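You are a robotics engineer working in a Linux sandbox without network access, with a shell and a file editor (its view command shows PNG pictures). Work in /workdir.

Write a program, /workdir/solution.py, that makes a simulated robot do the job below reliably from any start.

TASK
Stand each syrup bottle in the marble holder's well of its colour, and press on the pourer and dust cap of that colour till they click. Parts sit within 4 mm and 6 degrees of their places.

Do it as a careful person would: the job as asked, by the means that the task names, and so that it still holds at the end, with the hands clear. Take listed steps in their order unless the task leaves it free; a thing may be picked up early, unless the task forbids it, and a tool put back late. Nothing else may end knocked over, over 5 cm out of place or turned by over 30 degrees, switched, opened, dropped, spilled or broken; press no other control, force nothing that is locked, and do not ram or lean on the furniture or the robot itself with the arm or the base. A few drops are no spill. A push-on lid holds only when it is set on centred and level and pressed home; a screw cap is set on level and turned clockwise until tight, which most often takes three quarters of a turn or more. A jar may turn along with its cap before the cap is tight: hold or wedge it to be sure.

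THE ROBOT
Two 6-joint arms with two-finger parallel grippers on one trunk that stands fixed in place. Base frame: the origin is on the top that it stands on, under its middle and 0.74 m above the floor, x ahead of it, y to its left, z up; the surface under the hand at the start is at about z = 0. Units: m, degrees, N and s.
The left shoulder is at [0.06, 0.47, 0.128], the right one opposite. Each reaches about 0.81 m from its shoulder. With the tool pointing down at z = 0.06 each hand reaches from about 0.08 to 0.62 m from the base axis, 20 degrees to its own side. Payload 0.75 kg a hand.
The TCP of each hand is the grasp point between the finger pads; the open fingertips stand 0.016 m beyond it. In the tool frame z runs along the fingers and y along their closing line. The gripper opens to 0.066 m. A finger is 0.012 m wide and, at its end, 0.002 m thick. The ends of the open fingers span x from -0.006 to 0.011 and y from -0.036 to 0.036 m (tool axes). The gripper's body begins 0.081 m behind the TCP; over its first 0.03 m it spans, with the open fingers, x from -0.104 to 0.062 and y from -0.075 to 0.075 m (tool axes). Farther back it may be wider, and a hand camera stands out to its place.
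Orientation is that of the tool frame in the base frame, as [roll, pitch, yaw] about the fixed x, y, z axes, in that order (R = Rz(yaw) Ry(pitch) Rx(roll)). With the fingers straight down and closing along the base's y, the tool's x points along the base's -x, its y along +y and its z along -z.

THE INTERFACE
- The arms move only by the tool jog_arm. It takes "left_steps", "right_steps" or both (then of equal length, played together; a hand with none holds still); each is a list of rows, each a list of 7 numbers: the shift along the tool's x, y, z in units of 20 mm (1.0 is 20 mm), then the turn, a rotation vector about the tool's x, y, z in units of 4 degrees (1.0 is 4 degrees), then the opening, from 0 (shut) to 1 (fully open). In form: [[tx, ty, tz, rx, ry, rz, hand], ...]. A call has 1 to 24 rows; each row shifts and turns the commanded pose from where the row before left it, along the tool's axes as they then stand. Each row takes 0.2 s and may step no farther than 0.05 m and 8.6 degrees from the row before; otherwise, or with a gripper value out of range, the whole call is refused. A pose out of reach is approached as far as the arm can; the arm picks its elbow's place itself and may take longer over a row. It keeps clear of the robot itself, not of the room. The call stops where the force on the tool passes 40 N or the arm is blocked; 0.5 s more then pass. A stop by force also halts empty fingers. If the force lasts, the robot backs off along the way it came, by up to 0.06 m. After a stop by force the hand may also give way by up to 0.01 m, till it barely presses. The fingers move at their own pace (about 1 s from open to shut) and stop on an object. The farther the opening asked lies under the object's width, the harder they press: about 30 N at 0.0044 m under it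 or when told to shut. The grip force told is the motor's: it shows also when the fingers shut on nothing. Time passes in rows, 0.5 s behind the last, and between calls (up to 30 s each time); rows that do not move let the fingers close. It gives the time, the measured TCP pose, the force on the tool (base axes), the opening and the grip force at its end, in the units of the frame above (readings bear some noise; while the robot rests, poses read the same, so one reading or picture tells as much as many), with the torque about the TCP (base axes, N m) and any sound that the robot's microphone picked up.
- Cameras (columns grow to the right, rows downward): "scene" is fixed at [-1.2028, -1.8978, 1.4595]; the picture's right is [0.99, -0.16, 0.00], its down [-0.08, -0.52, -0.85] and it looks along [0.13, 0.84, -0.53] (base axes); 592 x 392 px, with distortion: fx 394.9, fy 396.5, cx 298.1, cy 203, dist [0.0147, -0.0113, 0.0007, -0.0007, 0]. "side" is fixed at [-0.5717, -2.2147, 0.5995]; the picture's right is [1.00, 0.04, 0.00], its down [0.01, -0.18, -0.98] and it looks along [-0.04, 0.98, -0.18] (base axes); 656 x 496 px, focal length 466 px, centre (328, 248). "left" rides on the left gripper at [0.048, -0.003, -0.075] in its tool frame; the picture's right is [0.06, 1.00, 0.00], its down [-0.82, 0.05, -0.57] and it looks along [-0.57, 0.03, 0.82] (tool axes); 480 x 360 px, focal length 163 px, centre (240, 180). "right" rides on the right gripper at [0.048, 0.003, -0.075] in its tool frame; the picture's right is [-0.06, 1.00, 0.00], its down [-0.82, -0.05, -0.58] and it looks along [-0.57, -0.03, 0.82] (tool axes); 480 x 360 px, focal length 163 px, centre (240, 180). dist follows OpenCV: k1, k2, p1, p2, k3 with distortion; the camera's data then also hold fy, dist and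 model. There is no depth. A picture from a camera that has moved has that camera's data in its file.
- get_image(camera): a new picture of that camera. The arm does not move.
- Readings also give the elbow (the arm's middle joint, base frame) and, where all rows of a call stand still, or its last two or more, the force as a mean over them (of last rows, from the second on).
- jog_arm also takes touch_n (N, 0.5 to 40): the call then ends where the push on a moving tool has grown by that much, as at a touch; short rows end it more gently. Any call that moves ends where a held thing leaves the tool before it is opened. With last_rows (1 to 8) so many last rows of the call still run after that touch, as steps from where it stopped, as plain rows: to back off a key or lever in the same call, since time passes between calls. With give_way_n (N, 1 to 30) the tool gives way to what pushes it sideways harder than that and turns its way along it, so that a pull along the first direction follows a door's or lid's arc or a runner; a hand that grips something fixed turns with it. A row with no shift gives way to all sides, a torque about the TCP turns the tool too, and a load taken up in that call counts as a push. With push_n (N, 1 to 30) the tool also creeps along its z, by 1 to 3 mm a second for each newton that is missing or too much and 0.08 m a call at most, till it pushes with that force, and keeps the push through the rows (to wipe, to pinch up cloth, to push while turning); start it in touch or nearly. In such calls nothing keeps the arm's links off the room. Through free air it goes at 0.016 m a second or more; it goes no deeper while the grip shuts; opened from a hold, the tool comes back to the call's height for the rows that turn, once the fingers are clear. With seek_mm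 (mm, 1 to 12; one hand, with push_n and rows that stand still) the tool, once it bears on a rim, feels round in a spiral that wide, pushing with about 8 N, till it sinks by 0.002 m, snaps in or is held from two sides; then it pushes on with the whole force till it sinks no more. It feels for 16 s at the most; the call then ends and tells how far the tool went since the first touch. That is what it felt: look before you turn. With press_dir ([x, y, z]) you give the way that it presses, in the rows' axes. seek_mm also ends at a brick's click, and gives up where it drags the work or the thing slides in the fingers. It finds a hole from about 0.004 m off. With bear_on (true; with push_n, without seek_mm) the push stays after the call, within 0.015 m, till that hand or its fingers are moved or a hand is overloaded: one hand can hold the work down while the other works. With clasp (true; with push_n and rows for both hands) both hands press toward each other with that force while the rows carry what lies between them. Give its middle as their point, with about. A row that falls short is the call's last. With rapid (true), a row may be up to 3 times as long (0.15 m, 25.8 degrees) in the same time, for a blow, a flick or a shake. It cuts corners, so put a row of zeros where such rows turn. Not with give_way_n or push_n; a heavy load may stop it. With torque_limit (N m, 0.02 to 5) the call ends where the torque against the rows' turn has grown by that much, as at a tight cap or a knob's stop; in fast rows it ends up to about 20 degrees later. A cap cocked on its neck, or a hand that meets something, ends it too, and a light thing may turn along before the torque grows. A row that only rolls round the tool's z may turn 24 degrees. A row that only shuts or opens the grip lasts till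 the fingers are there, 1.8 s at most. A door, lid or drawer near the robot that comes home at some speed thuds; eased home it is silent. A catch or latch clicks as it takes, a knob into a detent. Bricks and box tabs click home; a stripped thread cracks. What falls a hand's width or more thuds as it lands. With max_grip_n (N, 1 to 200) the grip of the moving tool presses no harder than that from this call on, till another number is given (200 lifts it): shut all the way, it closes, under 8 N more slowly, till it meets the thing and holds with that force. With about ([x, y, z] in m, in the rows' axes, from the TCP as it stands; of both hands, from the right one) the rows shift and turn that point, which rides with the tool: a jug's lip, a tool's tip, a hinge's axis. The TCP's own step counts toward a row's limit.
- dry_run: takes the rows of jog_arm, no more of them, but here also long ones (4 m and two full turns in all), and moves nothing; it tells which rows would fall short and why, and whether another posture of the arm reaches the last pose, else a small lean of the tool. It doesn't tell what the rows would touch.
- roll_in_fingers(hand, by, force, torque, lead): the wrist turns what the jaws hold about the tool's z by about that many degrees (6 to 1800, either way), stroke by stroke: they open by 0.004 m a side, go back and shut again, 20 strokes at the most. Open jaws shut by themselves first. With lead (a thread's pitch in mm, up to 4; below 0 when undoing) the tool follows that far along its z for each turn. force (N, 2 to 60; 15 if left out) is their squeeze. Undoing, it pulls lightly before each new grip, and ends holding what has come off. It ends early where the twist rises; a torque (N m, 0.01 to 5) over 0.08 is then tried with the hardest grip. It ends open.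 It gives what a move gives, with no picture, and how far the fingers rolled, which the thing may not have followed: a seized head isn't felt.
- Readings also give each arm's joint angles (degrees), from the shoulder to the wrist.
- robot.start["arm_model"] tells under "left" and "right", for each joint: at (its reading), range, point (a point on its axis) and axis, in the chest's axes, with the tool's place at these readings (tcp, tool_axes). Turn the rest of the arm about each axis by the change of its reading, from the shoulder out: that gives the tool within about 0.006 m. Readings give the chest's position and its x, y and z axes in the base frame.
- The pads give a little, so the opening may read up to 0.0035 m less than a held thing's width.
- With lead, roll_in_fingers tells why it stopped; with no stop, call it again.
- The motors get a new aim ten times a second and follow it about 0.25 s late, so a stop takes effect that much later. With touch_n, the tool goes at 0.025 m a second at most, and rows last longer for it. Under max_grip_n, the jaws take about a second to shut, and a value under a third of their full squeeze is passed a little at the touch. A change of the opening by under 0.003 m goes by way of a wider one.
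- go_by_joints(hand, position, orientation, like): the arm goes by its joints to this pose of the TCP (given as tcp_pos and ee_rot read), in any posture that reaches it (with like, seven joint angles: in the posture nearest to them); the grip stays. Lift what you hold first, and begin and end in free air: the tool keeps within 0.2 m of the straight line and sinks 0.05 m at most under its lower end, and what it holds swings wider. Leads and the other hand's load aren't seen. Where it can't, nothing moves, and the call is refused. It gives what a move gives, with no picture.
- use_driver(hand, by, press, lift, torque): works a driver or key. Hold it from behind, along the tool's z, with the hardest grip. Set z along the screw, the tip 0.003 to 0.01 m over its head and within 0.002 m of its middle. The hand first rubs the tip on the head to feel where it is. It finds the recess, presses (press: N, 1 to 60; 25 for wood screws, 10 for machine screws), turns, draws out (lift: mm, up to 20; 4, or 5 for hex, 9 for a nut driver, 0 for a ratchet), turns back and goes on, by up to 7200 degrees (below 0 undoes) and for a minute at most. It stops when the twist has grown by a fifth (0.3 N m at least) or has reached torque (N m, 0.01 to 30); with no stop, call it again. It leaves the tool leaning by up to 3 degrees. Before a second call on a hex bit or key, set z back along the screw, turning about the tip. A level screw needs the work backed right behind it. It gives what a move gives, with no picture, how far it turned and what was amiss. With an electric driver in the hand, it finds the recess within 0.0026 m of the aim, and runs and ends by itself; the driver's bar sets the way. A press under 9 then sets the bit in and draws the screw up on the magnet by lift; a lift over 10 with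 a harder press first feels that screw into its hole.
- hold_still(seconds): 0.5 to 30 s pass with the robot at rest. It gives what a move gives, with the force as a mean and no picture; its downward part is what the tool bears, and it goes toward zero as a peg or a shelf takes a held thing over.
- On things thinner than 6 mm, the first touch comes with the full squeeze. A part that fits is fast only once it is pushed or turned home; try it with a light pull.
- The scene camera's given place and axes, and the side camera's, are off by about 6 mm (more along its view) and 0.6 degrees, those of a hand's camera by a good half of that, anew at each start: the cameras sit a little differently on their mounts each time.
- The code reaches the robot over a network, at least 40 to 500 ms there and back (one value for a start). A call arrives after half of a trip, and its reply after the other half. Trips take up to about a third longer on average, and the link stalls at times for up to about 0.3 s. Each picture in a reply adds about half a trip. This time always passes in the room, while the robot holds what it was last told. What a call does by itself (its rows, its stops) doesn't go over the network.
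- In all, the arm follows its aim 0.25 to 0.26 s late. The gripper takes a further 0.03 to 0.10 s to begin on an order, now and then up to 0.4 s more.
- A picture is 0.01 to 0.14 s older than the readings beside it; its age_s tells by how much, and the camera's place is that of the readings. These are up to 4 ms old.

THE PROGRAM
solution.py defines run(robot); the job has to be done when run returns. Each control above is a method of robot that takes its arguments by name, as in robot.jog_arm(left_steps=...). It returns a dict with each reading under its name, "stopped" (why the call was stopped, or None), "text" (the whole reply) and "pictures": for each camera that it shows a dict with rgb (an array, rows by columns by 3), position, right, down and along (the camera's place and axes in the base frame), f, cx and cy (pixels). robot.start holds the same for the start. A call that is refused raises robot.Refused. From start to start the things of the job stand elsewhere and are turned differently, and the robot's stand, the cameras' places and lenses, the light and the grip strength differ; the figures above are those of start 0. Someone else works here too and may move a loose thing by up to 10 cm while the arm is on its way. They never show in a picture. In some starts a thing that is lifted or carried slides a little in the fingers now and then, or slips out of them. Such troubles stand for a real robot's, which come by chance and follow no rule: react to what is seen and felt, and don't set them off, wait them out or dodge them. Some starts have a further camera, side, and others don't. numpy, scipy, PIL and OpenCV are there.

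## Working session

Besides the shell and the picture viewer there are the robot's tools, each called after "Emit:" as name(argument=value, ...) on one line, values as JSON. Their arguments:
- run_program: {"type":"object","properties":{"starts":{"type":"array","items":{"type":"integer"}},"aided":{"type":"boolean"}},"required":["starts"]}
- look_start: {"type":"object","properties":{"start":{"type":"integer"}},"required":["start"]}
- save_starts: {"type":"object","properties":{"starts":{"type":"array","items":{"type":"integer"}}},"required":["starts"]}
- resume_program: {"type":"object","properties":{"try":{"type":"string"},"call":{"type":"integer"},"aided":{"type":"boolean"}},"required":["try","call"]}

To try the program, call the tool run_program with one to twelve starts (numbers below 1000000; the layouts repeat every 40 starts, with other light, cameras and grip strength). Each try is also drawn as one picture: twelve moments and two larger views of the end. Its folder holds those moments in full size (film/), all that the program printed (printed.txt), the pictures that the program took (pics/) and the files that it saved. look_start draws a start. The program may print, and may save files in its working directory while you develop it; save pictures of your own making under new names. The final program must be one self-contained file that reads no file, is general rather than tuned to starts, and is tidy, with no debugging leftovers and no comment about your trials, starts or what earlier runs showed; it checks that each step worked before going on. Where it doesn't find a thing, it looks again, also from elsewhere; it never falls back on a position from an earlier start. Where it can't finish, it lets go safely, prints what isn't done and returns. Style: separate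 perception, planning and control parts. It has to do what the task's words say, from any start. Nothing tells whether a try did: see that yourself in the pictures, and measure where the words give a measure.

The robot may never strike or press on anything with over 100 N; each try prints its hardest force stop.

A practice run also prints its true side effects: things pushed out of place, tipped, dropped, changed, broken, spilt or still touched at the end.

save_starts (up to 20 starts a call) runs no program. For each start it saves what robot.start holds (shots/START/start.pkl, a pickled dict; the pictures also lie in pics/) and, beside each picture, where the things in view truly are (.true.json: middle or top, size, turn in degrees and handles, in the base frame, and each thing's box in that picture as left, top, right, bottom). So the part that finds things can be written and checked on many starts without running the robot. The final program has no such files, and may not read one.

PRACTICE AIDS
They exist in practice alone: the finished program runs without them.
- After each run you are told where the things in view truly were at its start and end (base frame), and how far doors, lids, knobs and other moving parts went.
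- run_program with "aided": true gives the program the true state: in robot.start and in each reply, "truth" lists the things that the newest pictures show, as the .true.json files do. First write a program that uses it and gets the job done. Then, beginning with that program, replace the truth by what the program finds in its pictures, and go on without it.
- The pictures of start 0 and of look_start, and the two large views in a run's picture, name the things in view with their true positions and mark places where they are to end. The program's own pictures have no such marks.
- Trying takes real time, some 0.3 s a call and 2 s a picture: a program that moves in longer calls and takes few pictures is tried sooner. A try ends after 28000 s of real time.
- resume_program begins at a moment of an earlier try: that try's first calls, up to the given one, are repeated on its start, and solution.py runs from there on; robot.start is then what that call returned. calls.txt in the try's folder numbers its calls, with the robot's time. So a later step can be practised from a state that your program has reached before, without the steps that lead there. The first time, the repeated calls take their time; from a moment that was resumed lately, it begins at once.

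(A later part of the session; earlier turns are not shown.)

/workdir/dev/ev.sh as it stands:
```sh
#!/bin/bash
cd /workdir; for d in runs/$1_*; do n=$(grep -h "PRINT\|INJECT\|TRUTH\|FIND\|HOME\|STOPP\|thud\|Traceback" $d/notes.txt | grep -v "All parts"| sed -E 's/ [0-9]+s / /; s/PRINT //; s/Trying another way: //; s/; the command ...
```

Emit:
run_program(starts=[58,70,72,73,74,75,76,77,78,79], aided=true)

```text
start 58: the program ran to its end; ended at 1078 s after 540 calls; force stops 0; side effects: none; picture: runs/018_start58/film.png
truly, at the start (base frame, m): marble bottle holder middle [0.291, 0.018, 0.021], turned -89.0 degrees; blood orange syrup bottle middle [0.395, -0.067, 0.063], turned -153.0 degrees; lemon syrup bottle middle [0.225, 0.25, 0.063], turned 179.0 degrees; mint syrup bottle middle [0.322, 0.332, 0.063], turned -14.0 degrees; blackcurrant syrup bottle middle [0.399, 0.129, 0.063], turned -4.0 degrees; red pourer middle [0.191, 0.006, 0.031], turned -7.0 degrees; red dust cap middle [0.349, -0.251, 0.04], turned -92.0 degrees; yellow pourer middle [0.07, -0.122, 0.031], turned -70.0 degrees; yellow dust cap middle [0.291, -0.296, 0.04], turned -22.0 degrees; green pourer middle [0.155, -0.298, 0.031], turned 149.0 degrees; green dust cap middle [0.288, -0.333, 0.04], turned -157.0 degrees; purple pourer middle [0.444, -0.271, 0.031], turned -148.0 degrees; purple dust cap middle [0.346, -0.405, 0.04], turned -148.0 degrees; syrup leaflet middle [0.592, 0.078, 0.133], turned -84.0 degrees; pourer stand middle [0.316, -0.298, 0.013], turned -88.0 degrees
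truly, at the end (base frame, m): marble bottle holder middle [0.291, 0.018, 0.021], turned -89.0 degrees; blood orange syrup bottle middle [0.3, 0.131, 0.077], turned -153.0 degrees; lemon syrup bottle middle [0.301, 0.058, 0.077], turned -119.0 degrees; mint syrup bottle middle [0.302, -0.019, 0.077], turned -44.0 degrees; blackcurrant syrup bottle middle [0.304, -0.097, 0.077], turned 30.0 degrees; red pourer middle [0.3, 0.131, 0.154], turned 87.0 degrees; red dust cap middle [0.3, 0.131, 0.177], turned -134.0 degrees; yellow pourer middle [0.301, 0.058, 0.154], turned -46.0 degrees; yellow dust cap middle [0.301, 0.058, 0.177], turned -10.0 degrees; green pourer middle [0.303, -0.019, 0.154], turned -126.0 degrees; green dust cap middle [0.303, -0.019, 0.177], turned -145.0 degrees; purple pourer middle [0.304, -0.097, 0.154], turned -123.0 degrees; purple dust cap middle [0.304, -0.097, 0.177], turned -123.0 degrees; pourer stand middle [0.316, -0.298, 0.013], turned -88.0 degrees
5 remarks; All parts are in their places. calls 540 t 1078 cpu 70

start 70: the program ran to its end; ended at 798 s after 458 calls; force stops 0; side effects: none; picture: runs/018_start70/film.png
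truly, at the start (base frame, m): marble bottle holder middle [0.279, 0.045, 0.021], turned -93.0 degrees; blood orange syrup bottle middle [0.313, 0.275, 0.063], turned 105.0 degrees; lemon syrup bottle middle [0.216, 0.265, 0.063], turned -142.0 degrees; mint syrup bottle middle [0.387, 0.316, 0.063], turned -76.0 degrees; blackcurrant syrup bottle middle [0.404, 0.022, 0.063], turned 91.0 degrees; red pourer middle [0.179, 0.043, 0.031], turned -35.0 degrees; red dust cap middle [0.344, -0.356, 0.04], turned -122.0 degrees; yellow pourer middle [0.44, -0.057, 0.031], turned 16.0 degrees; yellow dust cap middle [0.292, -0.292, 0.04], turned -76.0 degrees; green pourer middle [0.36, -0.197, 0.031], turned -173.0 degrees; green dust cap middle [0.292, -0.339, 0.04], turned 156.0 degrees; purple pourer middle [0.104, -0.089, 0.031], turned 103.0 degrees; purple dust cap middle [0.31, -0.44, 0.04], turned 88.0 degrees; pourer stand middle [0.342, -0.354, 0.013], turned -92.0 degrees; syrup leaflet middle [0.585, -0.112, 0.133], turned -86.0 degrees
truly, at the end (base frame, m): marble bottle holder middle [0.279, 0.045, 0.021], turned -93.0 degrees; blood orange syrup bottle middle [0.298, 0.159, 0.077], turned 95.0 degrees; lemon syrup bottle middle [0.293, 0.083, 0.077], turned -155.0 degrees; mint syrup bottle middle [0.288, 0.007, 0.077], turned -112.0 degrees; blackcurrant syrup bottle middle [0.281, -0.071, 0.077], turned 97.0 degrees; red pourer middle [0.298, 0.159, 0.154], turned 74.0 degrees; red dust cap middle [0.298, 0.159, 0.177], turned 21.0 degrees; yellow pourer middle [0.293, 0.083, 0.154], turned -11.0 degrees; yellow dust cap middle [0.293, 0.083, 0.177], turned 5.0 degrees; green pourer middle [0.288, 0.007, 0.154], turned 163.0 degrees; green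 dust cap middle [0.288, 0.007, 0.177], turned 175.0 degrees; purple pourer middle [0.281, -0.071, 0.154], turned 68.0 degrees; purple dust cap middle [0.281, -0.071, 0.177], turned 124.0 degrees; pourer stand middle [0.342, -0.354, 0.013], turned -92.0 degrees
1 remarks; All parts are in their places. calls 458 t 798 cpu 44

start 72: the program ran to its end; ended at 750 s after 429 calls; force stops 0; side effects: none; picture: runs/018_start72/film.png
truly, at the start (base frame, m): marble bottle holder middle [0.232, 0.073, 0.021], turned 11.0 degrees; blood orange syrup bottle middle [0.133, 0.242, 0.063], turned 97.0 degrees; lemon syrup bottle middle [0.224, 0.238, 0.063], turned -94.0 degrees; mint syrup bottle middle [0.347, 0.281, 0.063], turned -110.0 degrees; blackcurrant syrup bottle middle [0.267, 0.463, 0.063], turned 112.0 degrees; red pourer middle [0.427, -0.38, 0.031], turned 63.0 degrees; red dust cap middle [0.319, -0.247, 0.04], turned 96.0 degrees; yellow pourer middle [0.246, -0.05, 0.031], turned 126.0 degrees; yellow dust cap middle [0.328, -0.123, 0.04], turned 171.0 degrees; green dust cap middle [0.313, -0.189, 0.04], turned 96.0 degrees; purple pourer middle [0.266, -0.438, 0.031], turned 134.0 degrees; purple dust cap middle [0.399, -0.238, 0.04], turned 63.0 degrees; pourer stand middle [0.346, -0.215, 0.013], turned -84.0 degrees; syrup leaflet middle [0.551, -0.028, 0.133], turned -85.0 degrees
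truly, at the end (base frame, m): marble bottle holder middle [0.232, 0.073, 0.021], turned 11.0 degrees; blood orange syrup bottle middle [0.12, 0.062, 0.077], turned 86.0 degrees; lemon syrup bottle middle [0.192, 0.077, 0.077], turned -107.0 degrees; mint syrup bottle middle [0.268, 0.092, 0.077], turned -132.0 degrees; blackcurrant syrup bottle middle [0.341, 0.104, 0.077], turned 90.0 degrees; red pourer middle [0.12, 0.062, 0.154], turned 148.0 degrees; red dust cap middle [0.12, 0.062, 0.177], turned 144.0 degrees; yellow pourer middle [0.192, 0.077, 0.154], turned 127.0 degrees; yellow dust cap middle [0.192, 0.077, 0.177], turned -164.0 degrees; green pourer middle [0.268, 0.092, 0.154], turned 61.0 degrees; green dust cap middle [0.268, 0.092, 0.177], turned 86.0 degrees; purple pourer middle [0.341, 0.104, 0.154], turned 122.0 degrees; purple dust cap middle [0.341, 0.104, 0.177], turned 40.0 degrees; pourer stand middle [0.346, -0.215, 0.013], turned -84.0 degrees
0 remarks; All parts are in their places. calls 429 t 750 cpu 43

start 73: the program ran to its end; ended at 1948 s after 1145 calls; force stops 0; side effects: none; picture: runs/018_start73/film.png
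truly, at the start (base frame, m): marble bottle holder middle [0.317, 0.082, 0.021], turned -87.0 degrees; blood orange syrup bottle middle [0.34, 0.34, 0.063], turned 131.0 degrees; lemon syrup bottle middle [0.157, 0.085, 0.063], turned 169.0 degrees; mint syrup bottle middle [0.16, 0.217, 0.063], turned -126.0 degrees; blackcurrant syrup bottle middle [0.188, 0.414, 0.063], turned -105.0 degrees; red pourer middle [0.199, 0.006, 0.031], turned 125.0 degrees; red dust cap middle [0.346, -0.163, 0.04], turned 78.0 degrees; yellow pourer middle [0.454, -0.26, 0.031], turned -171.0 degrees; yellow dust cap middle [0.335, -0.32, 0.04], turned -32.0 degrees; green pourer middle [0.441, -0.001, 0.031], turned 107.0 degrees; green dust cap middle [0.284, -0.238, 0.04], turned -170.0 degrees; purple pourer middle [0.139, -0.035, 0.031], turned 140.0 degrees; purple dust cap middle [0.308, -0.197, 0.04], turned -23.0 degrees; pourer stand middle [0.299, -0.266, 0.013], turned -88.0 degrees; syrup leaflet middle [0.605, 0.067, 0.133], turned -83.0 degrees
truly, at the end (base frame, m): marble bottle holder middle [0.317, 0.082, 0.021], turned -87.0 degrees; blood orange syrup bottle middle [0.323, 0.197, 0.077], turned 106.0 degrees; lemon syrup bottle middle [0.325, 0.121, 0.077], turned -167.0 degrees; mint syrup bottle middle [0.331, 0.046, 0.077], turned -116.0 degrees; blackcurrant syrup bottle middle [0.333, -0.03, 0.077], turned -28.0 degrees; red pourer middle [0.323, 0.197, 0.154], turned 137.0 degrees; red dust cap middle [0.323, 0.197, 0.177], turned 130.0 degrees; yellow pourer middle [0.449, -0.326, 0.031], turned 63.0 degrees; yellow dust cap middle [0.335, -0.32, 0.04], turned -32.0 degrees; green pourer middle [0.331, 0.046, 0.154], turned 131.0 degrees; green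 dust cap middle [0.331, 0.046, 0.177], turned -171.0 degrees; purple pourer middle [0.333, -0.03, 0.154], turned 129.0 degrees; purple dust cap middle [0.333, -0.03, 0.177], turned 5.0 degrees; pourer stand middle [0.299, -0.266, 0.013], turned -88.0 degrees
21 remarks; Not done: yellow pourer, yellow dust cap. calls 1145 t 1948 cpu 90

start 74: the program ran to its end; ended at 879 s after 514 calls; force stops 0; side effects: none; picture: runs/018_start74/film.png
truly, at the start (base frame, m): marble bottle holder middle [0.298, 0.1, 0.021], turned -90.0 degrees; blood orange syrup bottle middle [0.054, 0.179, 0.063], turned 46.0 degrees; lemon syrup bottle middle [0.215, 0.324, 0.063], turned 129.0 degrees; mint syrup bottle middle [0.43, 0.359, 0.063], turned 59.0 degrees; blackcurrant syrup bottle middle [0.439, 0.189, 0.063], turned -44.0 degrees; red pourer middle [0.397, 0.075, 0.031], turned -168.0 degrees; red dust cap middle [0.299, -0.233, 0.04], turned 90.0 degrees; yellow pourer middle [0.109, -0.061, 0.031], turned -71.0 degrees; yellow dust cap middle [0.302, -0.094, 0.04], turned 169.0 degrees; green pourer middle [0.332, -0.379, 0.031], turned -45.0 degrees; green dust cap middle [0.299, -0.175, 0.04], turned 90.0 degrees; purple pourer middle [0.445, -0.141, 0.031], turned -94.0 degrees; purple dust cap middle [0.295, -0.145, 0.04], turned 13.0 degrees; pourer stand middle [0.329, -0.204, 0.013], turned -90.0 degrees; syrup leaflet middle [0.606, 0.044, 0.133], turned -96.0 degrees
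truly, at the end (base frame, m): marble bottle holder middle [0.298, 0.1, 0.021], turned -90.0 degrees; blood orange syrup bottle middle [0.308, 0.215, 0.077], turned 24.0 degrees; lemon syrup bottle middle [0.308, 0.139, 0.077], turned 116.0 degrees; mint syrup bottle middle [0.309, 0.063, 0.077], turned 10.0 degrees; blackcurrant syrup bottle middle [0.309, -0.013, 0.077], turned -66.0 degrees; red pourer middle [0.308, 0.215, 0.154], turned -176.0 degrees; red dust cap middle [0.308, 0.215, 0.177], turned 153.0 degrees; yellow pourer middle [0.308, 0.139, 0.154], turned -35.0 degrees; yellow dust cap middle [0.308, 0.139, 0.177], turned 137.0 degrees; green pourer middle [0.309, 0.063, 0.154], turned -33.0 degrees; green dust cap middle [0.309, 0.063, 0.177], turned 98.0 degrees; purple pourer middle [0.309, -0.013, 0.154], turned -70.0 degrees; purple dust cap middle [0.309, -0.013, 0.177], turned 2.0 degrees; pourer stand middle [0.329, -0.204, 0.013], turned -90.0 degrees
1 remarks; All parts are in their places. calls 514 t 879 cpu 52

start 75: the program ran to its end; ended at 813 s after 449 calls; force stops 0; side effects: none; picture: runs/018_start75/film.png
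truly, at the start (base frame, m): marble bottle holder middle [0.247, 0.059, 0.021], turned -153.0 degrees; blood orange syrup bottle middle [0.315, 0.479, 0.063], turned -168.0 degrees; lemon syrup bottle middle [0.122, 0.251, 0.063], turned 166.0 degrees; mint syrup bottle middle [0.448, 0.358, 0.063], turned 52.0 degrees; blackcurrant syrup bottle middle [0.195, 0.39, 0.063], turned 157.0 degrees; red pourer middle [0.428, -0.111, 0.031], turned -93.0 degrees; red dust cap middle [0.25, -0.233, 0.04], turned 95.0 degrees; yellow pourer middle [0.466, -0.319, 0.031], turned 26.0 degrees; yellow dust cap middle [0.22, -0.122, 0.04], turned 86.0 degrees; green pourer middle [0.11, -0.277, 0.031], turned -33.0 degrees; green dust cap middle [0.246, -0.175, 0.04], turned 95.0 degrees; purple pourer middle [0.475, -0.197, 0.031], turned -87.0 degrees; purple dust cap middle [0.299, -0.292, 0.04], turned 169.0 degrees; pourer stand middle [0.278, -0.202, 0.013], turned -85.0 degrees; syrup leaflet middle [0.591, 0.096, 0.133], turned -90.0 degrees
truly, at the end (base frame, m): marble bottle holder middle [0.247, 0.059, 0.021], turned -153.0 degrees; blood orange syrup bottle middle [0.352, 0.102, 0.077], turned 144.0 degrees; lemon syrup bottle middle [0.287, 0.066, 0.077], turned 178.0 degrees; mint syrup bottle middle [0.219, 0.03, 0.077], turned -9.0 degrees; blackcurrant syrup bottle middle [0.151, -0.004, 0.077], turned 24.0 degrees; red pourer middle [0.352, 0.102, 0.154], turned -57.0 degrees; red dust cap middle [0.352, 0.102, 0.177], turned -157.0 degrees; yellow pourer middle [0.287, 0.066, 0.154], turned 86.0 degrees; yellow dust cap middle [0.287, 0.066, 0.177], turned 98.0 degrees; green pourer middle [0.219, 0.03, 0.154], turned 27.0 degrees; green dust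 cap middle [0.219, 0.03, 0.177], turned 105.0 degrees; purple pourer middle [0.151, -0.004, 0.154], turned -51.0 degrees; purple dust cap middle [0.151, -0.004, 0.177], turned -155.0 degrees; pourer stand middle [0.278, -0.202, 0.013], turned -85.0 degrees
0 remarks; All parts are in their places. calls 449 t 812 cpu 43

start 76: the program ran to its end; ended at 718 s after 439 calls; force stops 0; side effects: none; picture: runs/018_start76/film.png
truly, at the start (base frame, m): marble bottle holder middle [0.193, 0.034, 0.021], turned 125.0 degrees; blood orange syrup bottle middle [0.225, 0.364, 0.063], turned -109.0 degrees; lemon syrup bottle middle [0.082, 0.274, 0.063], turned 30.0 degrees; mint syrup bottle middle [0.451, 0.338, 0.063], turned 143.0 degrees; blackcurrant syrup bottle middle [0.347, 0.338, 0.063], turned 52.0 degrees; red pourer middle [0.058, -0.336, 0.031], turned 155.0 degrees; red dust cap middle [0.238, -0.294, 0.04], turned 90.0 degrees; yellow pourer middle [0.362, -0.08, 0.031], turned -69.0 degrees; yellow dust cap middle [0.238, -0.178, 0.04], turned 90.0 degrees; green pourer middle [0.373, -0.156, 0.031], turned -86.0 degrees; green dust cap middle [0.216, -0.234, 0.04], turned -13.0 degrees; purple pourer middle [0.463, -0.311, 0.031], turned 105.0 degrees; purple dust cap middle [0.276, -0.211, 0.04], turned -1.0 degrees; syrup leaflet middle [0.522, 0.057, 0.133], turned -92.0 degrees; pourer stand middle [0.268, -0.265, 0.013], turned -90.0 degrees
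truly, at the end (base frame, m): marble bottle holder middle [0.193, 0.034, 0.021], turned 125.0 degrees; blood orange syrup bottle middle [0.249, -0.068, 0.077], turned -107.0 degrees; lemon syrup bottle middle [0.206, -0.002, 0.077], turned 68.0 degrees; mint syrup bottle middle [0.163, 0.057, 0.077], turned 66.0 degrees; blackcurrant syrup bottle middle [0.121, 0.121, 0.077], turned -9.0 degrees; red pourer middle [0.249, -0.068, 0.154], turned 71.0 degrees; red dust cap middle [0.249, -0.068, 0.177], turned 102.0 degrees; yellow pourer middle [0.206, -0.002, 0.154], turned -111.0 degrees; yellow dust cap middle [0.206, -0.002, 0.177], turned 162.0 degrees; green pourer middle [0.163, 0.057, 0.154], turned -27.0 degrees; green dust cap middle [0.163, 0.057, 0.177], turned 16.0 degrees; purple pourer middle [0.121, 0.121, 0.154], turned -147.0 degrees; purple dust cap middle [0.121, 0.121, 0.177], turned 33.0 degrees; pourer stand middle [0.268, -0.265, 0.013], turned -90.0 degrees
1 remarks; All parts are in their places. calls 439 t 718 cpu 44

start 77: the program ran to its end; ended at 801 s after 456 calls; force stops 0; side effects: none; picture: runs/018_start77/film.png
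truly, at the start (base frame, m): marble bottle holder middle [0.238, -0.136, 0.021], turned 17.0 degrees; blood orange syrup bottle middle [0.289, 0.138, 0.063], turned 135.0 degrees; lemon syrup bottle middle [0.294, 0.017, 0.063], turned 37.0 degrees; mint syrup bottle middle [0.389, 0.132, 0.063], turned 5.0 degrees; blackcurrant syrup bottle middle [0.195, 0.266, 0.063], turned -4.0 degrees; red pourer middle [0.473, -0.553, 0.031], turned -58.0 degrees; red dust cap middle [0.345, -0.353, 0.04], turned 41.0 degrees; yellow pourer middle [0.532, -0.365, 0.031], turned -107.0 degrees; yellow dust cap middle [0.341, -0.299, 0.04], turned 157.0 degrees; green pourer middle [0.47, -0.394, 0.031], turned -82.0 degrees; green dust cap middle [0.319, -0.417, 0.04], turned -32.0 degrees; purple pourer middle [0.238, -0.545, 0.031], turned 163.0 degrees; purple dust cap middle [0.331, -0.465, 0.04], turned 46.0 degrees; pourer stand middle [0.318, -0.365, 0.013], turned -90.0 degrees
truly, at the end (base frame, m): marble bottle holder middle [0.238, -0.136, 0.021], turned 17.0 degrees; blood orange syrup bottle middle [0.124, -0.159, 0.077], turned 98.0 degrees; lemon syrup bottle middle [0.199, -0.135, 0.077], turned 36.0 degrees; mint syrup bottle middle [0.271, -0.115, 0.077], turned -20.0 degrees; blackcurrant syrup bottle middle [0.345, -0.091, 0.077], turned -58.0 degrees; red pourer middle [0.124, -0.159, 0.154], turned 39.0 degrees; red dust cap middle [0.124, -0.159, 0.177], turned 76.0 degrees; yellow pourer middle [0.199, -0.135, 0.154], turned -47.0 degrees; yellow dust cap middle [0.199, -0.135, 0.177], turned -159.0 degrees; green pourer middle [0.271, -0.115, 0.154], turned -22.0 degrees; purple pourer middle [0.345, -0.091, 0.154], turned -112.0 degrees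; pourer stand middle [0.318, -0.365, 0.013], turned -90.0 degrees
1 remarks; All parts are in their places. calls 456 t 801 cpu 43

start 78: the program ran to its end; ended at 872 s after 439 calls; force stops 0; side effects: none; picture: runs/018_start78/film.png
truly, at the start (base frame, m): marble bottle holder middle [0.224, -0.089, 0.021], turned 33.0 degrees; blood orange syrup bottle middle [0.398, 0.365, 0.063], turned -179.0 degrees; lemon syrup bottle middle [0.073, 0.233, 0.063], turned 59.0 degrees; mint syrup bottle middle [0.177, 0.098, 0.063], turned 76.0 degrees; blackcurrant syrup bottle middle [0.321, 0.295, 0.063], turned 19.0 degrees; red pourer middle [0.465, -0.369, 0.031], turned 86.0 degrees; red dust cap middle [0.334, -0.408, 0.04], turned 55.0 degrees; yellow pourer middle [0.494, -0.308, 0.031], turned 114.0 degrees; yellow dust cap middle [0.256, -0.295, 0.04], turned 73.0 degrees; green pourer middle [0.422, -0.078, 0.031], turned -156.0 degrees; green dust cap middle [0.273, -0.431, 0.04], turned -155.0 degrees; purple pourer middle [0.384, -0.27, 0.031], turned -5.0 degrees; purple dust cap middle [0.237, -0.38, 0.04], turned -54.0 degrees; pourer stand middle [0.286, -0.401, 0.013], turned -87.0 degrees
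truly, at the end (base frame, m): marble bottle holder middle [0.224, -0.089, 0.021], turned 33.0 degrees; blood orange syrup bottle middle [0.123, -0.142, 0.077], turned 105.0 degrees; lemon syrup bottle middle [0.187, -0.102, 0.077], turned 32.0 degrees; mint syrup bottle middle [0.251, -0.057, 0.077], turned 86.0 degrees; blackcurrant syrup bottle middle [0.314, -0.019, 0.077], turned -22.0 degrees; red dust cap middle [0.123, -0.142, 0.177], turned 126.0 degrees; yellow pourer middle [0.187, -0.102, 0.154], turned 78.0 degrees; yellow dust cap middle [0.187, -0.102, 0.177], turned 108.0 degrees; green pourer middle [0.251, -0.057, 0.154], turned -166.0 degrees; green dust cap middle [0.251, -0.057, 0.177], turned -93.0 degrees; purple dust cap middle [0.314, -0.019, 0.177], turned -85.0 degrees; pourer stand middle [0.286, -0.401, 0.013], turned -87.0 degrees
0 remarks; All parts are in their places. calls 439 t 872 cpu 44

start 79: the program ran to its end; ended at 1060 s after 559 calls; force stops 0; side effects: none; picture: runs/018_start79/film.png
truly, at the start (base frame, m): marble bottle holder middle [0.315, 0.043, 0.021], turned -91.0 degrees; blood orange syrup bottle middle [0.393, 0.335, 0.063], turned 86.0 degrees; lemon syrup bottle middle [0.13, 0.05, 0.063], turned 163.0 degrees; mint syrup bottle middle [0.177, 0.29, 0.063], turned 64.0 degrees; blackcurrant syrup bottle middle [0.408, 0.248, 0.063], turned -94.0 degrees; red pourer middle [0.22, 0.124, 0.031], turned 144.0 degrees; red dust cap middle [0.328, -0.28, 0.04], turned 15.0 degrees; yellow pourer middle [0.167, -0.175, 0.031], turned -98.0 degrees; yellow dust cap middle [0.331, -0.207, 0.04], turned 155.0 degrees; green pourer middle [0.503, -0.257, 0.031], turned -69.0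 degrees; green dust cap middle [0.366, -0.356, 0.04], turned 16.0 degrees; purple pourer middle [0.201, -0.001, 0.031], turned -73.0 degrees; purple dust cap middle [0.318, -0.376, 0.04], turned -144.0 degrees; syrup leaflet middle [0.564, 0.053, 0.133], turned -92.0 degrees; pourer stand middle [0.314, -0.27, 0.013], turned -90.0 degrees
truly, at the end (base frame, m): marble bottle holder middle [0.315, 0.043, 0.021], turned -91.0 degrees; blood orange syrup bottle middle [0.329, 0.157, 0.077], turned 62.0 degrees; lemon syrup bottle middle [0.327, 0.082, 0.077], turned -82.0 degrees; mint syrup bottle middle [0.327, 0.003, 0.077], turned 49.0 degrees; blackcurrant syrup bottle middle [0.325, -0.072, 0.077], turned -119.0 degrees; red pourer middle [0.329, 0.157, 0.154], turned 132.0 degrees; red dust cap middle [0.329, 0.157, 0.177], turned 85.0 degrees; yellow pourer middle [0.327, 0.082, 0.154], turned -72.0 degrees; yellow dust cap middle [0.327, 0.082, 0.177], turned -138.0 degrees; green pourer middle [0.327, 0.003, 0.154], turned -33.0 degrees; green dust cap middle [0.327, 0.003, 0.177], turned 50.0 degrees; purple pourer middle [0.325, -0.072, 0.154], turned -85.0 degrees; purple dust cap middle [0.325, -0.072, 0.177], turned -113.0 degrees; pourer stand middle [0.314, -0.27, 0.013], turned -90.0 degrees
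5 remarks; All parts are in their places. calls 559 t 1060 cpu 60
```

```bash
cd /workdir; dev/ev.sh 018 110 | awk '/^#/{n=0} {if(n++<22)print}'; grep "== take yellow pourer\|carried" runs/018_start73/notes.txt | sed -n '8,26p' | cut -c1-110
```

```text
# runs/018_start58
79 the yellow bottle has left the fingers.
80 STOPPED stopped in row 1 (left hand): the held thing left the tool
80 While drawing back, the left arm stopped in row 1 (left hand): the held thing left the tool.
89 FIND 3 yb:e(-1,-0,-2)
169 the left arm has no clear way.
170 the left arm has no clear way.
214 FIND 14
258 the left arm has no clear way.
# runs/018_start70
386 TRUTH moved yellow dust cap [0.292, -0.292, 0.04] [0.309, -0.374, 0.04] 0
387 the yellow dust cap is not as it was last seen.
# runs/018_start73
297 the yellow pourer cannot be set there as it is held.
298 the yellow pourer cannot be set there as it is held.
345 FIND 14
360 the yellow pourer cannot be set there as it is held.
361 the yellow pourer cannot be set there as it is held.
407 FIND 14
420 the yellow pourer cannot be set there as it is held.
421 the yellow pourer cannot be set there as it is held.
465 FIND 14
479 the yellow pourer cannot be set there as it is held.
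480 the yellow pourer cannot be set there as it is held.
523 FIND 14
538 the yellow pourer cannot be set there as it is held.
539 the yellow pourer cannot be set there as it is held.
584 FIND 14
601 the yellow pourer cannot be set there as it is held.
602 the yellow pourer cannot be set there as it is held.
651 FIND 14
665 the yellow pourer cannot be set there as it is held.
666 the yellow pourer cannot be set there as it is held.
714 FIND 14
# runs/018_start74
79 STOPPED stopped in row 2 (left hand): the held thing left the tool
79 the left arm stopped in row 2 (left hand): the held thing left the tool.
87 FIND 3 rb:e(0,-2,0)
# runs/018_start76
355 HOME? yellow dust cap 1 False
367 TRUTH moved green dust cap [0.216, -0.234, 0.04] [0.253, -0.287, 0.04] 0
368 the green dust cap is not as it was last seen.
# runs/018_start77
275 The purple pourer did not go in.
440 HOME? purple dust cap 1 False
# runs/018_start79
112 the yellow bottle has left the fingers.
113 STOPPED stopped in row 1 (left hand): the held thing left the tool
113 While drawing back, the left arm stopped in row 1 (left hand): the held thing left the tool.
122 FIND 3 yb:e(-1,2,-1)
165 the yellow bottle has left the fingers.
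166 STOPPED stopped in row 1 (left hand): the held thing left the tool
166 While drawing back, the left arm stopped in row 1 (left hand): the held thing left the tool.
175 FIND 3 yb:e(-0,1,-2)
468 TRUTH moved red dust cap [0.328, -0.28, 0.04] [0.342, -0.222, 0.04] 0
470 the red dust cap is not as it was last seen.
479 FIND 3 rd:e(-2,0,0)
279 507s == take yellow pourer right at (448,-265,33) slope 34 cost 7 
300 547s carried relay (440,-341,32) slope 31 q (11,9,126,41,25,-73)
345 615s == take yellow pourer right at (441,-341,32) slope 34 cost 7 
363 650s carried relay (449,-402,31) slope 30 q (1,10,125,42,31,-84)
407 716s == take yellow pourer right at (446,-401,32) slope 34 cost 7 
423 745s carried relay (439,-347,33) slope 31 q (10,9,127,42,25,-76)
465 806s == take yellow pourer right at (440,-345,32) slope 34 cost 7 
482 838s carried relay (449,-412,30) slope 31 q (1,8,128,43,25,-74)
523 897s == take yellow pourer right at (449,-412,32) slope 34 cost 7 
541 930s carried relay (441,-370,32) slope 31 q (6,9,126,43,29,-80)
584 993s == take yellow pourer right at (441,-369,32) slope 34 cost 7 
604 1031s carried relay (440,-321,32) slope 31 q (12,12,122,41,31,-84)
651 1106s == take yellow pourer right at (440,-319,32) slope 34 cost 7 
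668 1138s carried relay (445,-376,31) slope 30 q (5,9,125,41,29,-79)
714 1211s == take yellow pourer right at (446,-374,32) slope 34 cost 7 
730 1243s carried relay (448,-430,32) slope 31 q (18,8,128,-48,27,78)
773 1307s == take yellow pourer right at (448,-429,30) slope 34 cost 7 
790 1339s carried relay (449,-382,31) slope 31 q (4,10,125,42,29,-81)
834 1405s == take yellow pourer right at (450,-378,31) slope 34 cost 7 
```

```bash
cd /workdir && wc -l src/*.py && cat src/e_plan.py
```

```text
   278 src/a_geometry.py
   436 src/b_vision.py
   152 src/c_parts.py
   266 src/d_scene.py
   357 src/e_plan.py
   197 src/f_control.py
   390 src/g_job.py
  2076 total


# ======================================================================================
# PLANNING: which arm takes a part, how it holds it, and the way there
# ======================================================================================

PAD = np.array([0.003, 0.0, 0.009])  # where the pads bear, in the tool frame
FINGER_ROOM = 0.026                  # how much wider than a part the fingers open,
TIGHT_ROOM = 0.011                   # and how much where it is hemmed in
HOVER = 0.032                        # how far over its goal the hand steadies itself
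COMPLIANCE = 1 / np.array([55.0, 200.0, 180.0, 13.0, 38.0, 10.0])  # of each joint, in radians per N m
TILTS = np.array([-135, -120, -105, -90, -72, -55, -45, -35, -10, 0, 10, 18, 26, 34, 42, 50, 58, 74, 90, 105, 120, 135]) * DEG
YAWS = np.arange(0, 360, 12) * DEG
ROLLS = np.array([0, 10, -10, 20, -20, 180, 190, 170, 200, 160]) * DEG  # about the axis of a part that lies


def surface(low, high, spacing):
    """Points on the faces of a box."""
    points = np.array(list(itertools.product(*(np.linspace(a, b, max(2, round((b - a) / spacing) + 1))
                                               for a, b in zip(low, high)))))
    return points[((points == low) | (points == high)).any(axis=1)]


FINGER = np.vstack([np.linspace(a, b, 8) for a, b in (
    ([0.009, 0.001, 0.016], [0.022, 0.024, -0.04]), ([-0.002, 0.001, 0.016], [-0.022, 0.024, -0.045]),
    ([0.009, 0.0, 0.016], [0.02, 0.002, -0.04]), ([-0.002, 0.0, 0.016], [-0.021, 0.004, -0.045]))]
    + [surface([-0.022, 0.004, -0.075], [0.028, 0.028, -0.052], 0.024)])
PALM = np.vstack([surface([-0.025, -0.075, -0.12], [0.025, 0.075, -0.081], 0.019),
                  surface([-0.104, -0.023, -0.14], [-0.04, 0.023, -0.081], 0.021),
                  surface([0.04, -0.023, -0.125], [0.064, 0.023, -0.073], 0.021)])
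LIMB_RADIUS = 0.045


def limb_points(arm, q):
    """Points along the middle of the hand, the forearm and the upper arm."""
    elbow, wrist, _, tool = arm.links(q)
    return np.stack([a + share * (b - a) for a, b, shares in (
        (wrist, tool[..., :3, 3], (0, 0.15, 0.3)), (wrist, elbow, np.arange(1, 9) / 8),
        (elbow, arm.shoulder, (0.15, 0.3, 0.45))) for share in shares], axis=-2)


def grip_poses(shape):
    """For each tilt in the hand: the tool's pose in the frame of a part that it holds."""
    matrix = turn(1, np.pi - TILTS)
    return pose(UP * shape.hold - matrix @ PAD, matrix)


def spins(at):
    """The poses, turned about its axis, in which a resting part may be gripped across their y."""
    if lies(at):
        return rolled(at, np.cross(UP, at[:3, 2])) @ pose([0, 0, 0], turn(2, ROLLS))
    return at @ pose([0, 0, 0], turn(2, YAWS))


def aligned(tool, grip, goal):
    """The pose nearest to `tool` at which a part, held at `grip`, has its foot and axis at a goal's."""
    axis = tool[:3, :3] @ grip[:3, 2]
    swing = np.cross(axis, goal[:3, 2])
    matrix = rotation(unit(swing) * np.arctan2(norm(swing), axis @ goal[:3, 2])) @ tool[:3, :3]
    return pose(goal[:3, 3] - matrix @ grip[:3, 3], matrix)


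def lookout(tool):
    """The pose from which a goal is looked at before the hand goes down to it."""
    return shifted(tool, 0.066 * UP - 0.035 * tool[..., :3, 2])


def lever(arm, q):
    """How the heights of the elbow, the wrist and the tool change with each joint."""
    elbow, wrist, _, tool = arm.links(np.asarray(q)[..., None, :] + 1e-5 * np.eye(7, 6, -1))
    return [(z[..., 1:] - z[..., :1]) / 1e-5 for z in (elbow[..., 2], wrist[..., 2], tool[..., 2, 3])]


class Obstacles:
    """Signed distances from everything that one arm must not touch."""

    def __init__(self, scene, rig, side, other_joints, but=(), standing_on=None):
        other = other_side(side)
        self.scene, self.floor = scene, 0.0
        self.boxes = scene.blocks()
        if standing_on is not None:  # the fingers have to come near what the part stands on
            self.floor = -0.01
            self.boxes = [(at, size - 0.01 * UP * (abs(size[2] - standing_on) < 0.008)) for at, size in self.boxes]
        self.drums = [(part.pose, solid[0][0], solid[-1][0], max(0.006, max(r for _, r in solid)))
                      for part in scene.placed(but) for solid in part.shape.solids]
        self.drums += [(np.eye(4), 0, 0.035, 0.056), (np.eye(4), 0, 0.085, 0.042),
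                       (pose([0.01, 0, 0.04], turn(1, -12 * DEG)), 0, 0.9, 0.024)]  # the mast
        for arm in rig.arms.values():
            foot = pose(arm.shoulder * [1, 1, 0])
            self.drums += [(foot, 0, 0.025, 0.104), (foot, 0, 0.08, 0.075), (foot, 0, 0.16, 0.055)]
        self.other = np.vstack([limb_points(rig.arms[other], other_joints),
                                carry(rig.tool(other, other_joints), PALM[::12] * [0.6, 0.6, 0.7])])

    def distance(self, points):
        flat = points.reshape(-1, 3)
        nearest = np.minimum(flat[:, 2] - self.floor, cKDTree(self.other).query(flat, distance_upper_bound=0.2)[0] - 0.07)
        for at, size in self.boxes:
            near = flat[:, 2] < size[2] + 0.06
            nearest[near] = np.minimum(nearest[near], box_distance(flat[near], at, size))
        if self.scene.leaflet is not None:
            face = unit([0, -LEAFLET_SIZE[2], LEAFLET_SETBACK])
            over_face = (carry(inverse(self.scene.leaflet), flat) + [0, LEAFLET_SIZE[1] / 2, 0]) @ face
            nearest = np.minimum(nearest, np.maximum(box_distance(flat, self.scene.leaflet, LEAFLET_SIZE), over_face) - 0.004)
        for at, low, high, radius in self.drums:
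            reach = high + radius + 0.06
            near = (abs(flat[:, 0] - at[0, 3]) < reach) & (abs(flat[:, 1] - at[1, 3]) < reach) & (flat[:, 2] < at[2, 3] + reach)
            x, y, z = carry(inverse(at), flat[near]).T
            out, up = np.hypot(x, y) - radius, np.maximum(low - z, z - high)
            inside = np.minimum(np.maximum(out, up), 0)
            nearest[near] = np.minimum(nearest[near], np.hypot(np.maximum(out, 0), np.maximum(up, 0)) + inside)
        return nearest.reshape(points.shape[:-1])


class Reach:
    """What one arm can do among the obstacles, with a given opening and load."""

    def __init__(self, rig, side, obstacles, opening, held=None):
        self.rig, self.side, self.arm, self.obstacles, self.held = rig, side, rig.arms[side], obstacles, held
        finger = FINGER + [0, opening / 2, 0]
        self.points = np.vstack([finger, finger * [1, -1, 1], PALM])
        if held:
            shape, grip = held
            self.points = np.vstack([self.points] + [carry(grip, rings(np.vstack([solid, np.mean(solid[:2], axis=0)]), 10))
                                                     for solid in shape.solids])

    def clearance(self, q):
        hand = self.obstacles.distance(carry(self.rig.tool(self.side, q), self.points)).min(axis=-1)
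        return np.minimum(hand, self.obstacles.distance(limb_points(self.arm, q)).min(axis=-1) - LIMB_RADIUS)

    def costs(self, tools, pressing=False):
        """How awkward it is to go down to each tool pose; infinite where it cannot be done."""
        stages = np.stack([tools, shifted(tools, HOVER * UP), shifted(tools, 0.055 * UP), lookout(tools)])
        q = self.rig.joints(self.side, stages)
        slack = self.arm.slack(q).min(axis=0)
        usable = (slack > 0) & (abs(q - q[0]).max(axis=(0, 2)) < 50 * DEG)
        cost, q = np.full(len(tools), np.inf), q[:, usable]
        if usable.any():
            room = self.clearance(q[[0, 1, 3]]).min(axis=0)
            arms = lever(self.arm, q[0])[2]
            bend = norm((COMPLIANCE * arms)[:, 3:]) * 10 / DEG
            cost[usable] = np.where(room < 0.002, np.inf, (
                (np.maximum(0.02 - room, 0) / 0.007) ** 2 + (np.maximum(14 - slack[usable] / DEG, 0) / 10) ** 2
                + (q[0, :, 3] / (90 * DEG)) ** 2 + (q[0, :, 5] / (140 * DEG)) ** 2
                + ((COMPLIANCE * arms ** 2).sum(axis=1) / 0.003) ** 2 + pressing * (bend / 3) ** 2))
        return cost

    def straight(self, start, tool):
        """Joint angles along the straight line from joint angles to a tool pose."""
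        here = self.rig.tool(self.side, start)
        step = difference(tool, here)
        return self.rig.joints(self.side, np.array([nudged(here, share * step) for share in np.linspace(0, 1, 9)]))

    def sweep(self, start, goal, level):
        """Joint angles from one posture to another, never lower than the line between their heights."""
        share = np.linspace(0, 1, 33)[:, None]
        q = start + share * (goal - start)
        if not level:
            return q
        tools = self.rig.tool(self.side, q)
        tools[:, 2, 3] = np.linspace(tools[0, 2, 3], tools[-1, 2, 3], len(q))
        if self.held and self.held[0] is BOTTLE:
            axes = tools[:, :3, :3] @ self.held[1][:3, 2]
            wanted = unit(axes[0] + share * (axes[-1] - axes[0]))
            tools[:, :3, :3] = Rotation.from_rotvec(np.cross(axes, wanted)).as_matrix() @ tools[:, :3, :3]
        return self.rig.joints(self.side, tools)

    def raised(self, q, height):
        """The way up from a posture to a height, drawing in where the arm is too short for it."""
        tool = self.rig.tool(self.side, q)
        inward = unit((self.arm.shoulder - tool[:3, 3]) * [1, 1, 0])
        for drawn in (0, 0.02, 0.05, 0.09):
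            way = self.straight(q, shifted(tool, UP * (height - tool[2, 3]) + drawn * inward))
            if self.smooth(way) and self.arm.slack(way[-1]) > min(0, self.arm.slack(q)):
                return way
        return None

    def smooth(self, way):
        """Whether the arm can follow the way; it may be near a limit where the way ends."""
        slack = self.arm.slack(way)
        return slack.min() > min(0, slack[0], slack[-1]) - 1 * DEG and slack.min() > -8 * DEG and (
            abs(np.diff(way, axis=0)).max() < 20 * DEG)

    def passable(self, legs, margin):
        if not all(leg is not None and self.smooth(leg) for leg in legs):
            return False
        way = np.vstack(legs)
        tools = self.rig.tool(self.side, way)
        if self.held and self.held[0] is BOTTLE:
            upright = (tools[:, 2, :3] @ self.held[1][:3, 2])
            if upright.min() < min(np.cos(15 * DEG), upright[0] - 0.02):
                return False
        room = self.clearance(way)
        ends = [room[i] - 0.003 + 0.25 * norm(tools[:, :3, 3] - tools[i, :3, 3]) for i in (0, -1)]
        return (room > np.minimum(margin, np.minimum(*ends))).all()

    def route(self, start, goal, margin=0.025):
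        """The legs of the lowest clear way between two postures, or None."""
        low, high = sorted(self.rig.tool(self.side, np.array([start, goal]))[:, 2, 3])
        for margin, height in itertools.product((margin, margin / 2), np.r_[0, np.arange(low + 0.03, 0.42, 0.03)]):
            up, down = (self.raised(q, height) if self.rig.tool(self.side, q)[2, 3] < height else np.array([q, q])
                        for q in (start, goal))
            for level in (True, False) if up is not None and down is not None else ():
                legs = [up, self.sweep(up[-1], down[-1], level), down[::-1]]
                if self.passable(legs, margin):
                    return [leg for leg in legs if abs(leg[-1] - leg[0]).max() > 1e-6]
        return None

    def detour(self, start, goal):
        """A route by way of a posture high over the table, or None."""
        tool = self.rig.tool(self.side, start)
        for radius, share, swivel in itertools.product((0.36, 0.46, 0.27), (0.5, 0.0, 1.0), (0, 0.7, -0.7)):
            bearing = start[0] + share * (goal[0] - start[0])
            heading = np.arctan2(-tool[0, 1], tool[1, 1])
            via = self.rig.joints(self.side, pose(
                self.arm.shoulder * [1, 1, 0] + turn(2, bearing) @ [radius, 0, 0.3], turn(2, bearing + swivel - heading) @ tool[:3, :3]))
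            if self.arm.slack(via) > 5 * DEG and self.clearance(via) > 0.03:
                first = self.route(start, via)
                second = first and self.route(via, goal)
                if second:
                    return first + second
        return None


@dataclass
class Move:
    """One arm's share in getting a part home: how it takes the part, and where it sets it."""
    part: Part
    side: str
    grasp: np.ndarray
    opening: float
    goal: np.ndarray  # a pose on the table, or None for the part's home
    cost: float


class Planner:
    RELAY_COST = 7.0

    def __init__(self, scene, rig):
        self.scene, self.rig = scene, rig
        self.rest = {side: self.overlook(side, 0, 0.25, 0.3) for side in SIDES}
        self.failures = []  # tool poses that went badly, to be shunned next time
        self.chance = np.random.default_rng(0)

    def reach(self, side, opening, held=None, but=(), standing_on=None):
        """What an arm can do while the other one rests."""
        obstacles = Obstacles(self.scene, self.rig, side, self.rest[other_side(side)], but, standing_on)
        return Reach(self.rig, side, obstacles, opening, held)

    def cheapest(self, side, part, at, grips, opening, pressing=False):
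        """For each pose of the tool on a part: the best tool pose with the part resting at `at`, and its cost."""
        support = carry(at, rings(np.vstack(part.shape.solids)))[:, 2].min()
        tools = (spins(at) @ grips[:, None]).reshape(-1, 4, 4)
        askew = abs(tools[:, 2, 1])
        tips = carry(tools, FINGER[[0, 8]])[..., 2].min(axis=1) - askew * opening / 2
        tools = shifted(tools, np.maximum(support + 0.003 - tips, 0)[:, None] * UP)
        but = [part] + ([part.base, part.base.base] if part.base and support > 0.08 else [])
        cost, usable = np.full(len(tools), np.inf), tools[:, 2, 2] < -np.cos(60 * DEG)
        if usable.any():
            cost[usable] = self.reach(side, opening, but=but, standing_on=support).costs(tools[usable], pressing)
        cost += (askew / 0.12) ** 2
        for failed_side, failed in self.failures:
            if failed_side == side:
                turned = norm((tools - failed)[:, :3, :3].reshape(-1, 9))
                cost += 3.0 * (norm((tools - failed)[:, :3, 3]) < 0.03) * np.exp(-(turned / 0.9) ** 2)
        best = cost.reshape(len(grips), -1).argmin(axis=1) + np.arange(len(grips)) * (len(tools) // len(grips))
        return tools[best], cost[best]

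    def grasps(self, side, part, at, opening):
        """For each tilt in the hand: the best tool pose to take a resting part with, and its cost."""
        tools, cost = self.cheapest(side, part, at, grip_poses(part.shape), opening)
        slope = np.arccos(np.clip(-tools[:, 2, 2], -1, 1))
        return tools, np.where(lies(at) | (TILTS > -20 * DEG), cost + (slope / (45 * DEG)) ** 2, np.inf)

    def settings(self, side, part, grips, goal):
        """For each pose of the tool on a part: the best tool pose to set it at a goal or at home, and its cost."""
        return self.cheapest(side, part, self.scene.home(part) if goal is None else goal, grips,
                             part.shape.width + FINGER_ROOM, goal is None and part.shape is not BOTTLE)

    def homing(self, side, part):
        """For each tilt in the hand: the cost of putting a part home."""
        cost, usable = np.full(len(TILTS), np.inf), TILTS > -20 * DEG
        cost[usable] = self.settings(side, part, grip_poses(part.shape)[usable], None)[1]
        if part.shape is BOTTLE:  # the hand's camera has to see the label to tell how the bottle hangs
            cost += np.maximum(1 - TILTS / (10 * DEG), 0) ** 2
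        return cost + ((TILTS - 12 * DEG) / (28 * DEG)) ** 2

    def spots(self, part, near, side, taker):
        """Free spots on the table where one arm may stand a part for another to take it."""
        spots = self.scene.table.bare(0.035)
        spots = spots[(spots[:, 0] > 0.1) & (spots[:, 0] < 0.5)][::7]
        obstacles = self.reach(side, 0, but=[part]).obstacles
        obstacles.floor = -1
        room = np.minimum(obstacles.distance(spots + 0.02 * UP), obstacles.distance(spots + 0.08 * UP))
        score = (np.maximum(0.085 - room, 0) / 0.03) ** 2 + sum(
            ((norm((spots - self.rig.arms[s].shoulder)[:, :2]) - 0.4) / 0.11) ** 2 for s in (side, taker))
        score += norm(spots - near)
        chosen = []
        for i in np.argsort(score):
            if len(chosen) < 3 and room[i] > 0.04 and all(norm(spots[i] - spot[:3, 3]) > 0.07 for spot in chosen):
                chosen.append(pose(spots[i]))
        return chosen

    def moves(self, part, opening):
        """The ways to move a resting part on: straight home, or to a place on the table that is better."""
        shape = part.shape
        grasps = {side: self.grasps(side, part, part.pose, opening) for side in SIDES}
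        homing = {side: self.homing(side, part) for side in SIDES}

        def move(side, cost, goal):
            cost = grasps[side][1] + cost
            return Move(part, side, grasps[side][0][cost.argmin()], opening, goal, cost.min())

        def relay(goal, later):
            onward = (self.grasps(taker, part, goal, shape.width + FINGER_ROOM)[1] + later).min()
            return move(giver, self.settings(giver, part, grip_poses(shape), goal)[1] + onward + self.RELAY_COST, goal)

        moves = [move(side, homing[side], None) for side in SIDES]
        taker = min(SIDES, key=lambda side: homing[side].min())
        for giver in SIDES:
            if grasps[giver][1].min() + homing[taker].min() + self.RELAY_COST < min(m.cost for m in moves):
                spots = self.spots(part, part.pose[:3, 3], giver, taker)
                moves += [relay(spot, homing[taker]) for spot in spots]
                if lies(part.pose):  # it may have to be turned before it can be stood up
                    later = np.minimum(homing[taker], np.where(abs(TILTS) < 60 * DEG, 2 * self.RELAY_COST, np.inf))
                    moves += [relay(shape.about(spot[:3, 3] + UP * shape.radius, attitude), later)
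                              for spot in spots[:2] for attitude in level_axis(np.arange(0, 360, 45) * DEG)]
        return [m for m in moves if np.isfinite(m.cost)]

    def plan(self, part):
        """The best next move for a resting part, or None."""
        moves = self.moves(part, part.shape.width + FINGER_ROOM)
        if all(move.cost > 4 * self.RELAY_COST for move in moves):
            moves += self.moves(part, part.shape.width + TIGHT_ROOM)
        return min(moves, key=lambda move: move.cost, default=None)

    def viewpoints(self, side, target, count, seen=(), heights=(0.2, 0.27)):
        """Postures, as unlike each other and those `seen` as may be, that have a target in clear view."""
        rng, arm = self.chance, self.rig.arms[side]
        bearing = np.arctan2(*(target - arm.shoulder)[1::-1])
        turns = turn(2, bearing + rng.uniform(-75, 75, 500) * DEG) @ turn(1, np.pi - rng.uniform(-10, 40, 500) * DEG)
        cameras = pose([0, 0, 0], turns) @ self.rig.mount(side)
        rays = np.einsum("nij,nj->ni", cameras[:, :3, :3], rng.uniform([-0.4, -0.75, 1], [0.4, -0.35, 1], (500, 3)))
        drop = rng.uniform(*heights, 500) + cameras[:, 2, 3] - target[2]
        q = self.rig.joints(side, pose(target - cameras[:, :3, 3] + rays * (drop / rays[:, 2])[:, None], turns))
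        q = q[(arm.slack(q) > 6 * DEG) & (abs(q[:, 0]) < 130 * DEG)]
        q = q[self.reach(side, FULL_OPENING).clearance(q) > 0.04] if len(q) else q
        chosen = []
        while len(chosen) < min(count, len(q)):
            known = list(seen) + chosen
            chosen.append(q[norm(q[:, None] - known).min(axis=1).argmax() if known else norm(q[:, [3, 5]]).argmin()])
        return chosen

    def overlook(self, side, inward, radius, height, tilt=0, swivel=0):
        """A posture over the table, by its bearing from the shoulder toward the other arm, in degrees."""
        way = -DEG if side == "left" else DEG
        place = self.rig.arms[side].shoulder * [1, 1, 0] + turn(2, way * inward) @ [radius, 0, height]
        return self.rig.joints(side, pose(place, turn(2, way * (inward + swivel)) @ turn(1, np.pi - tilt * DEG)))
```

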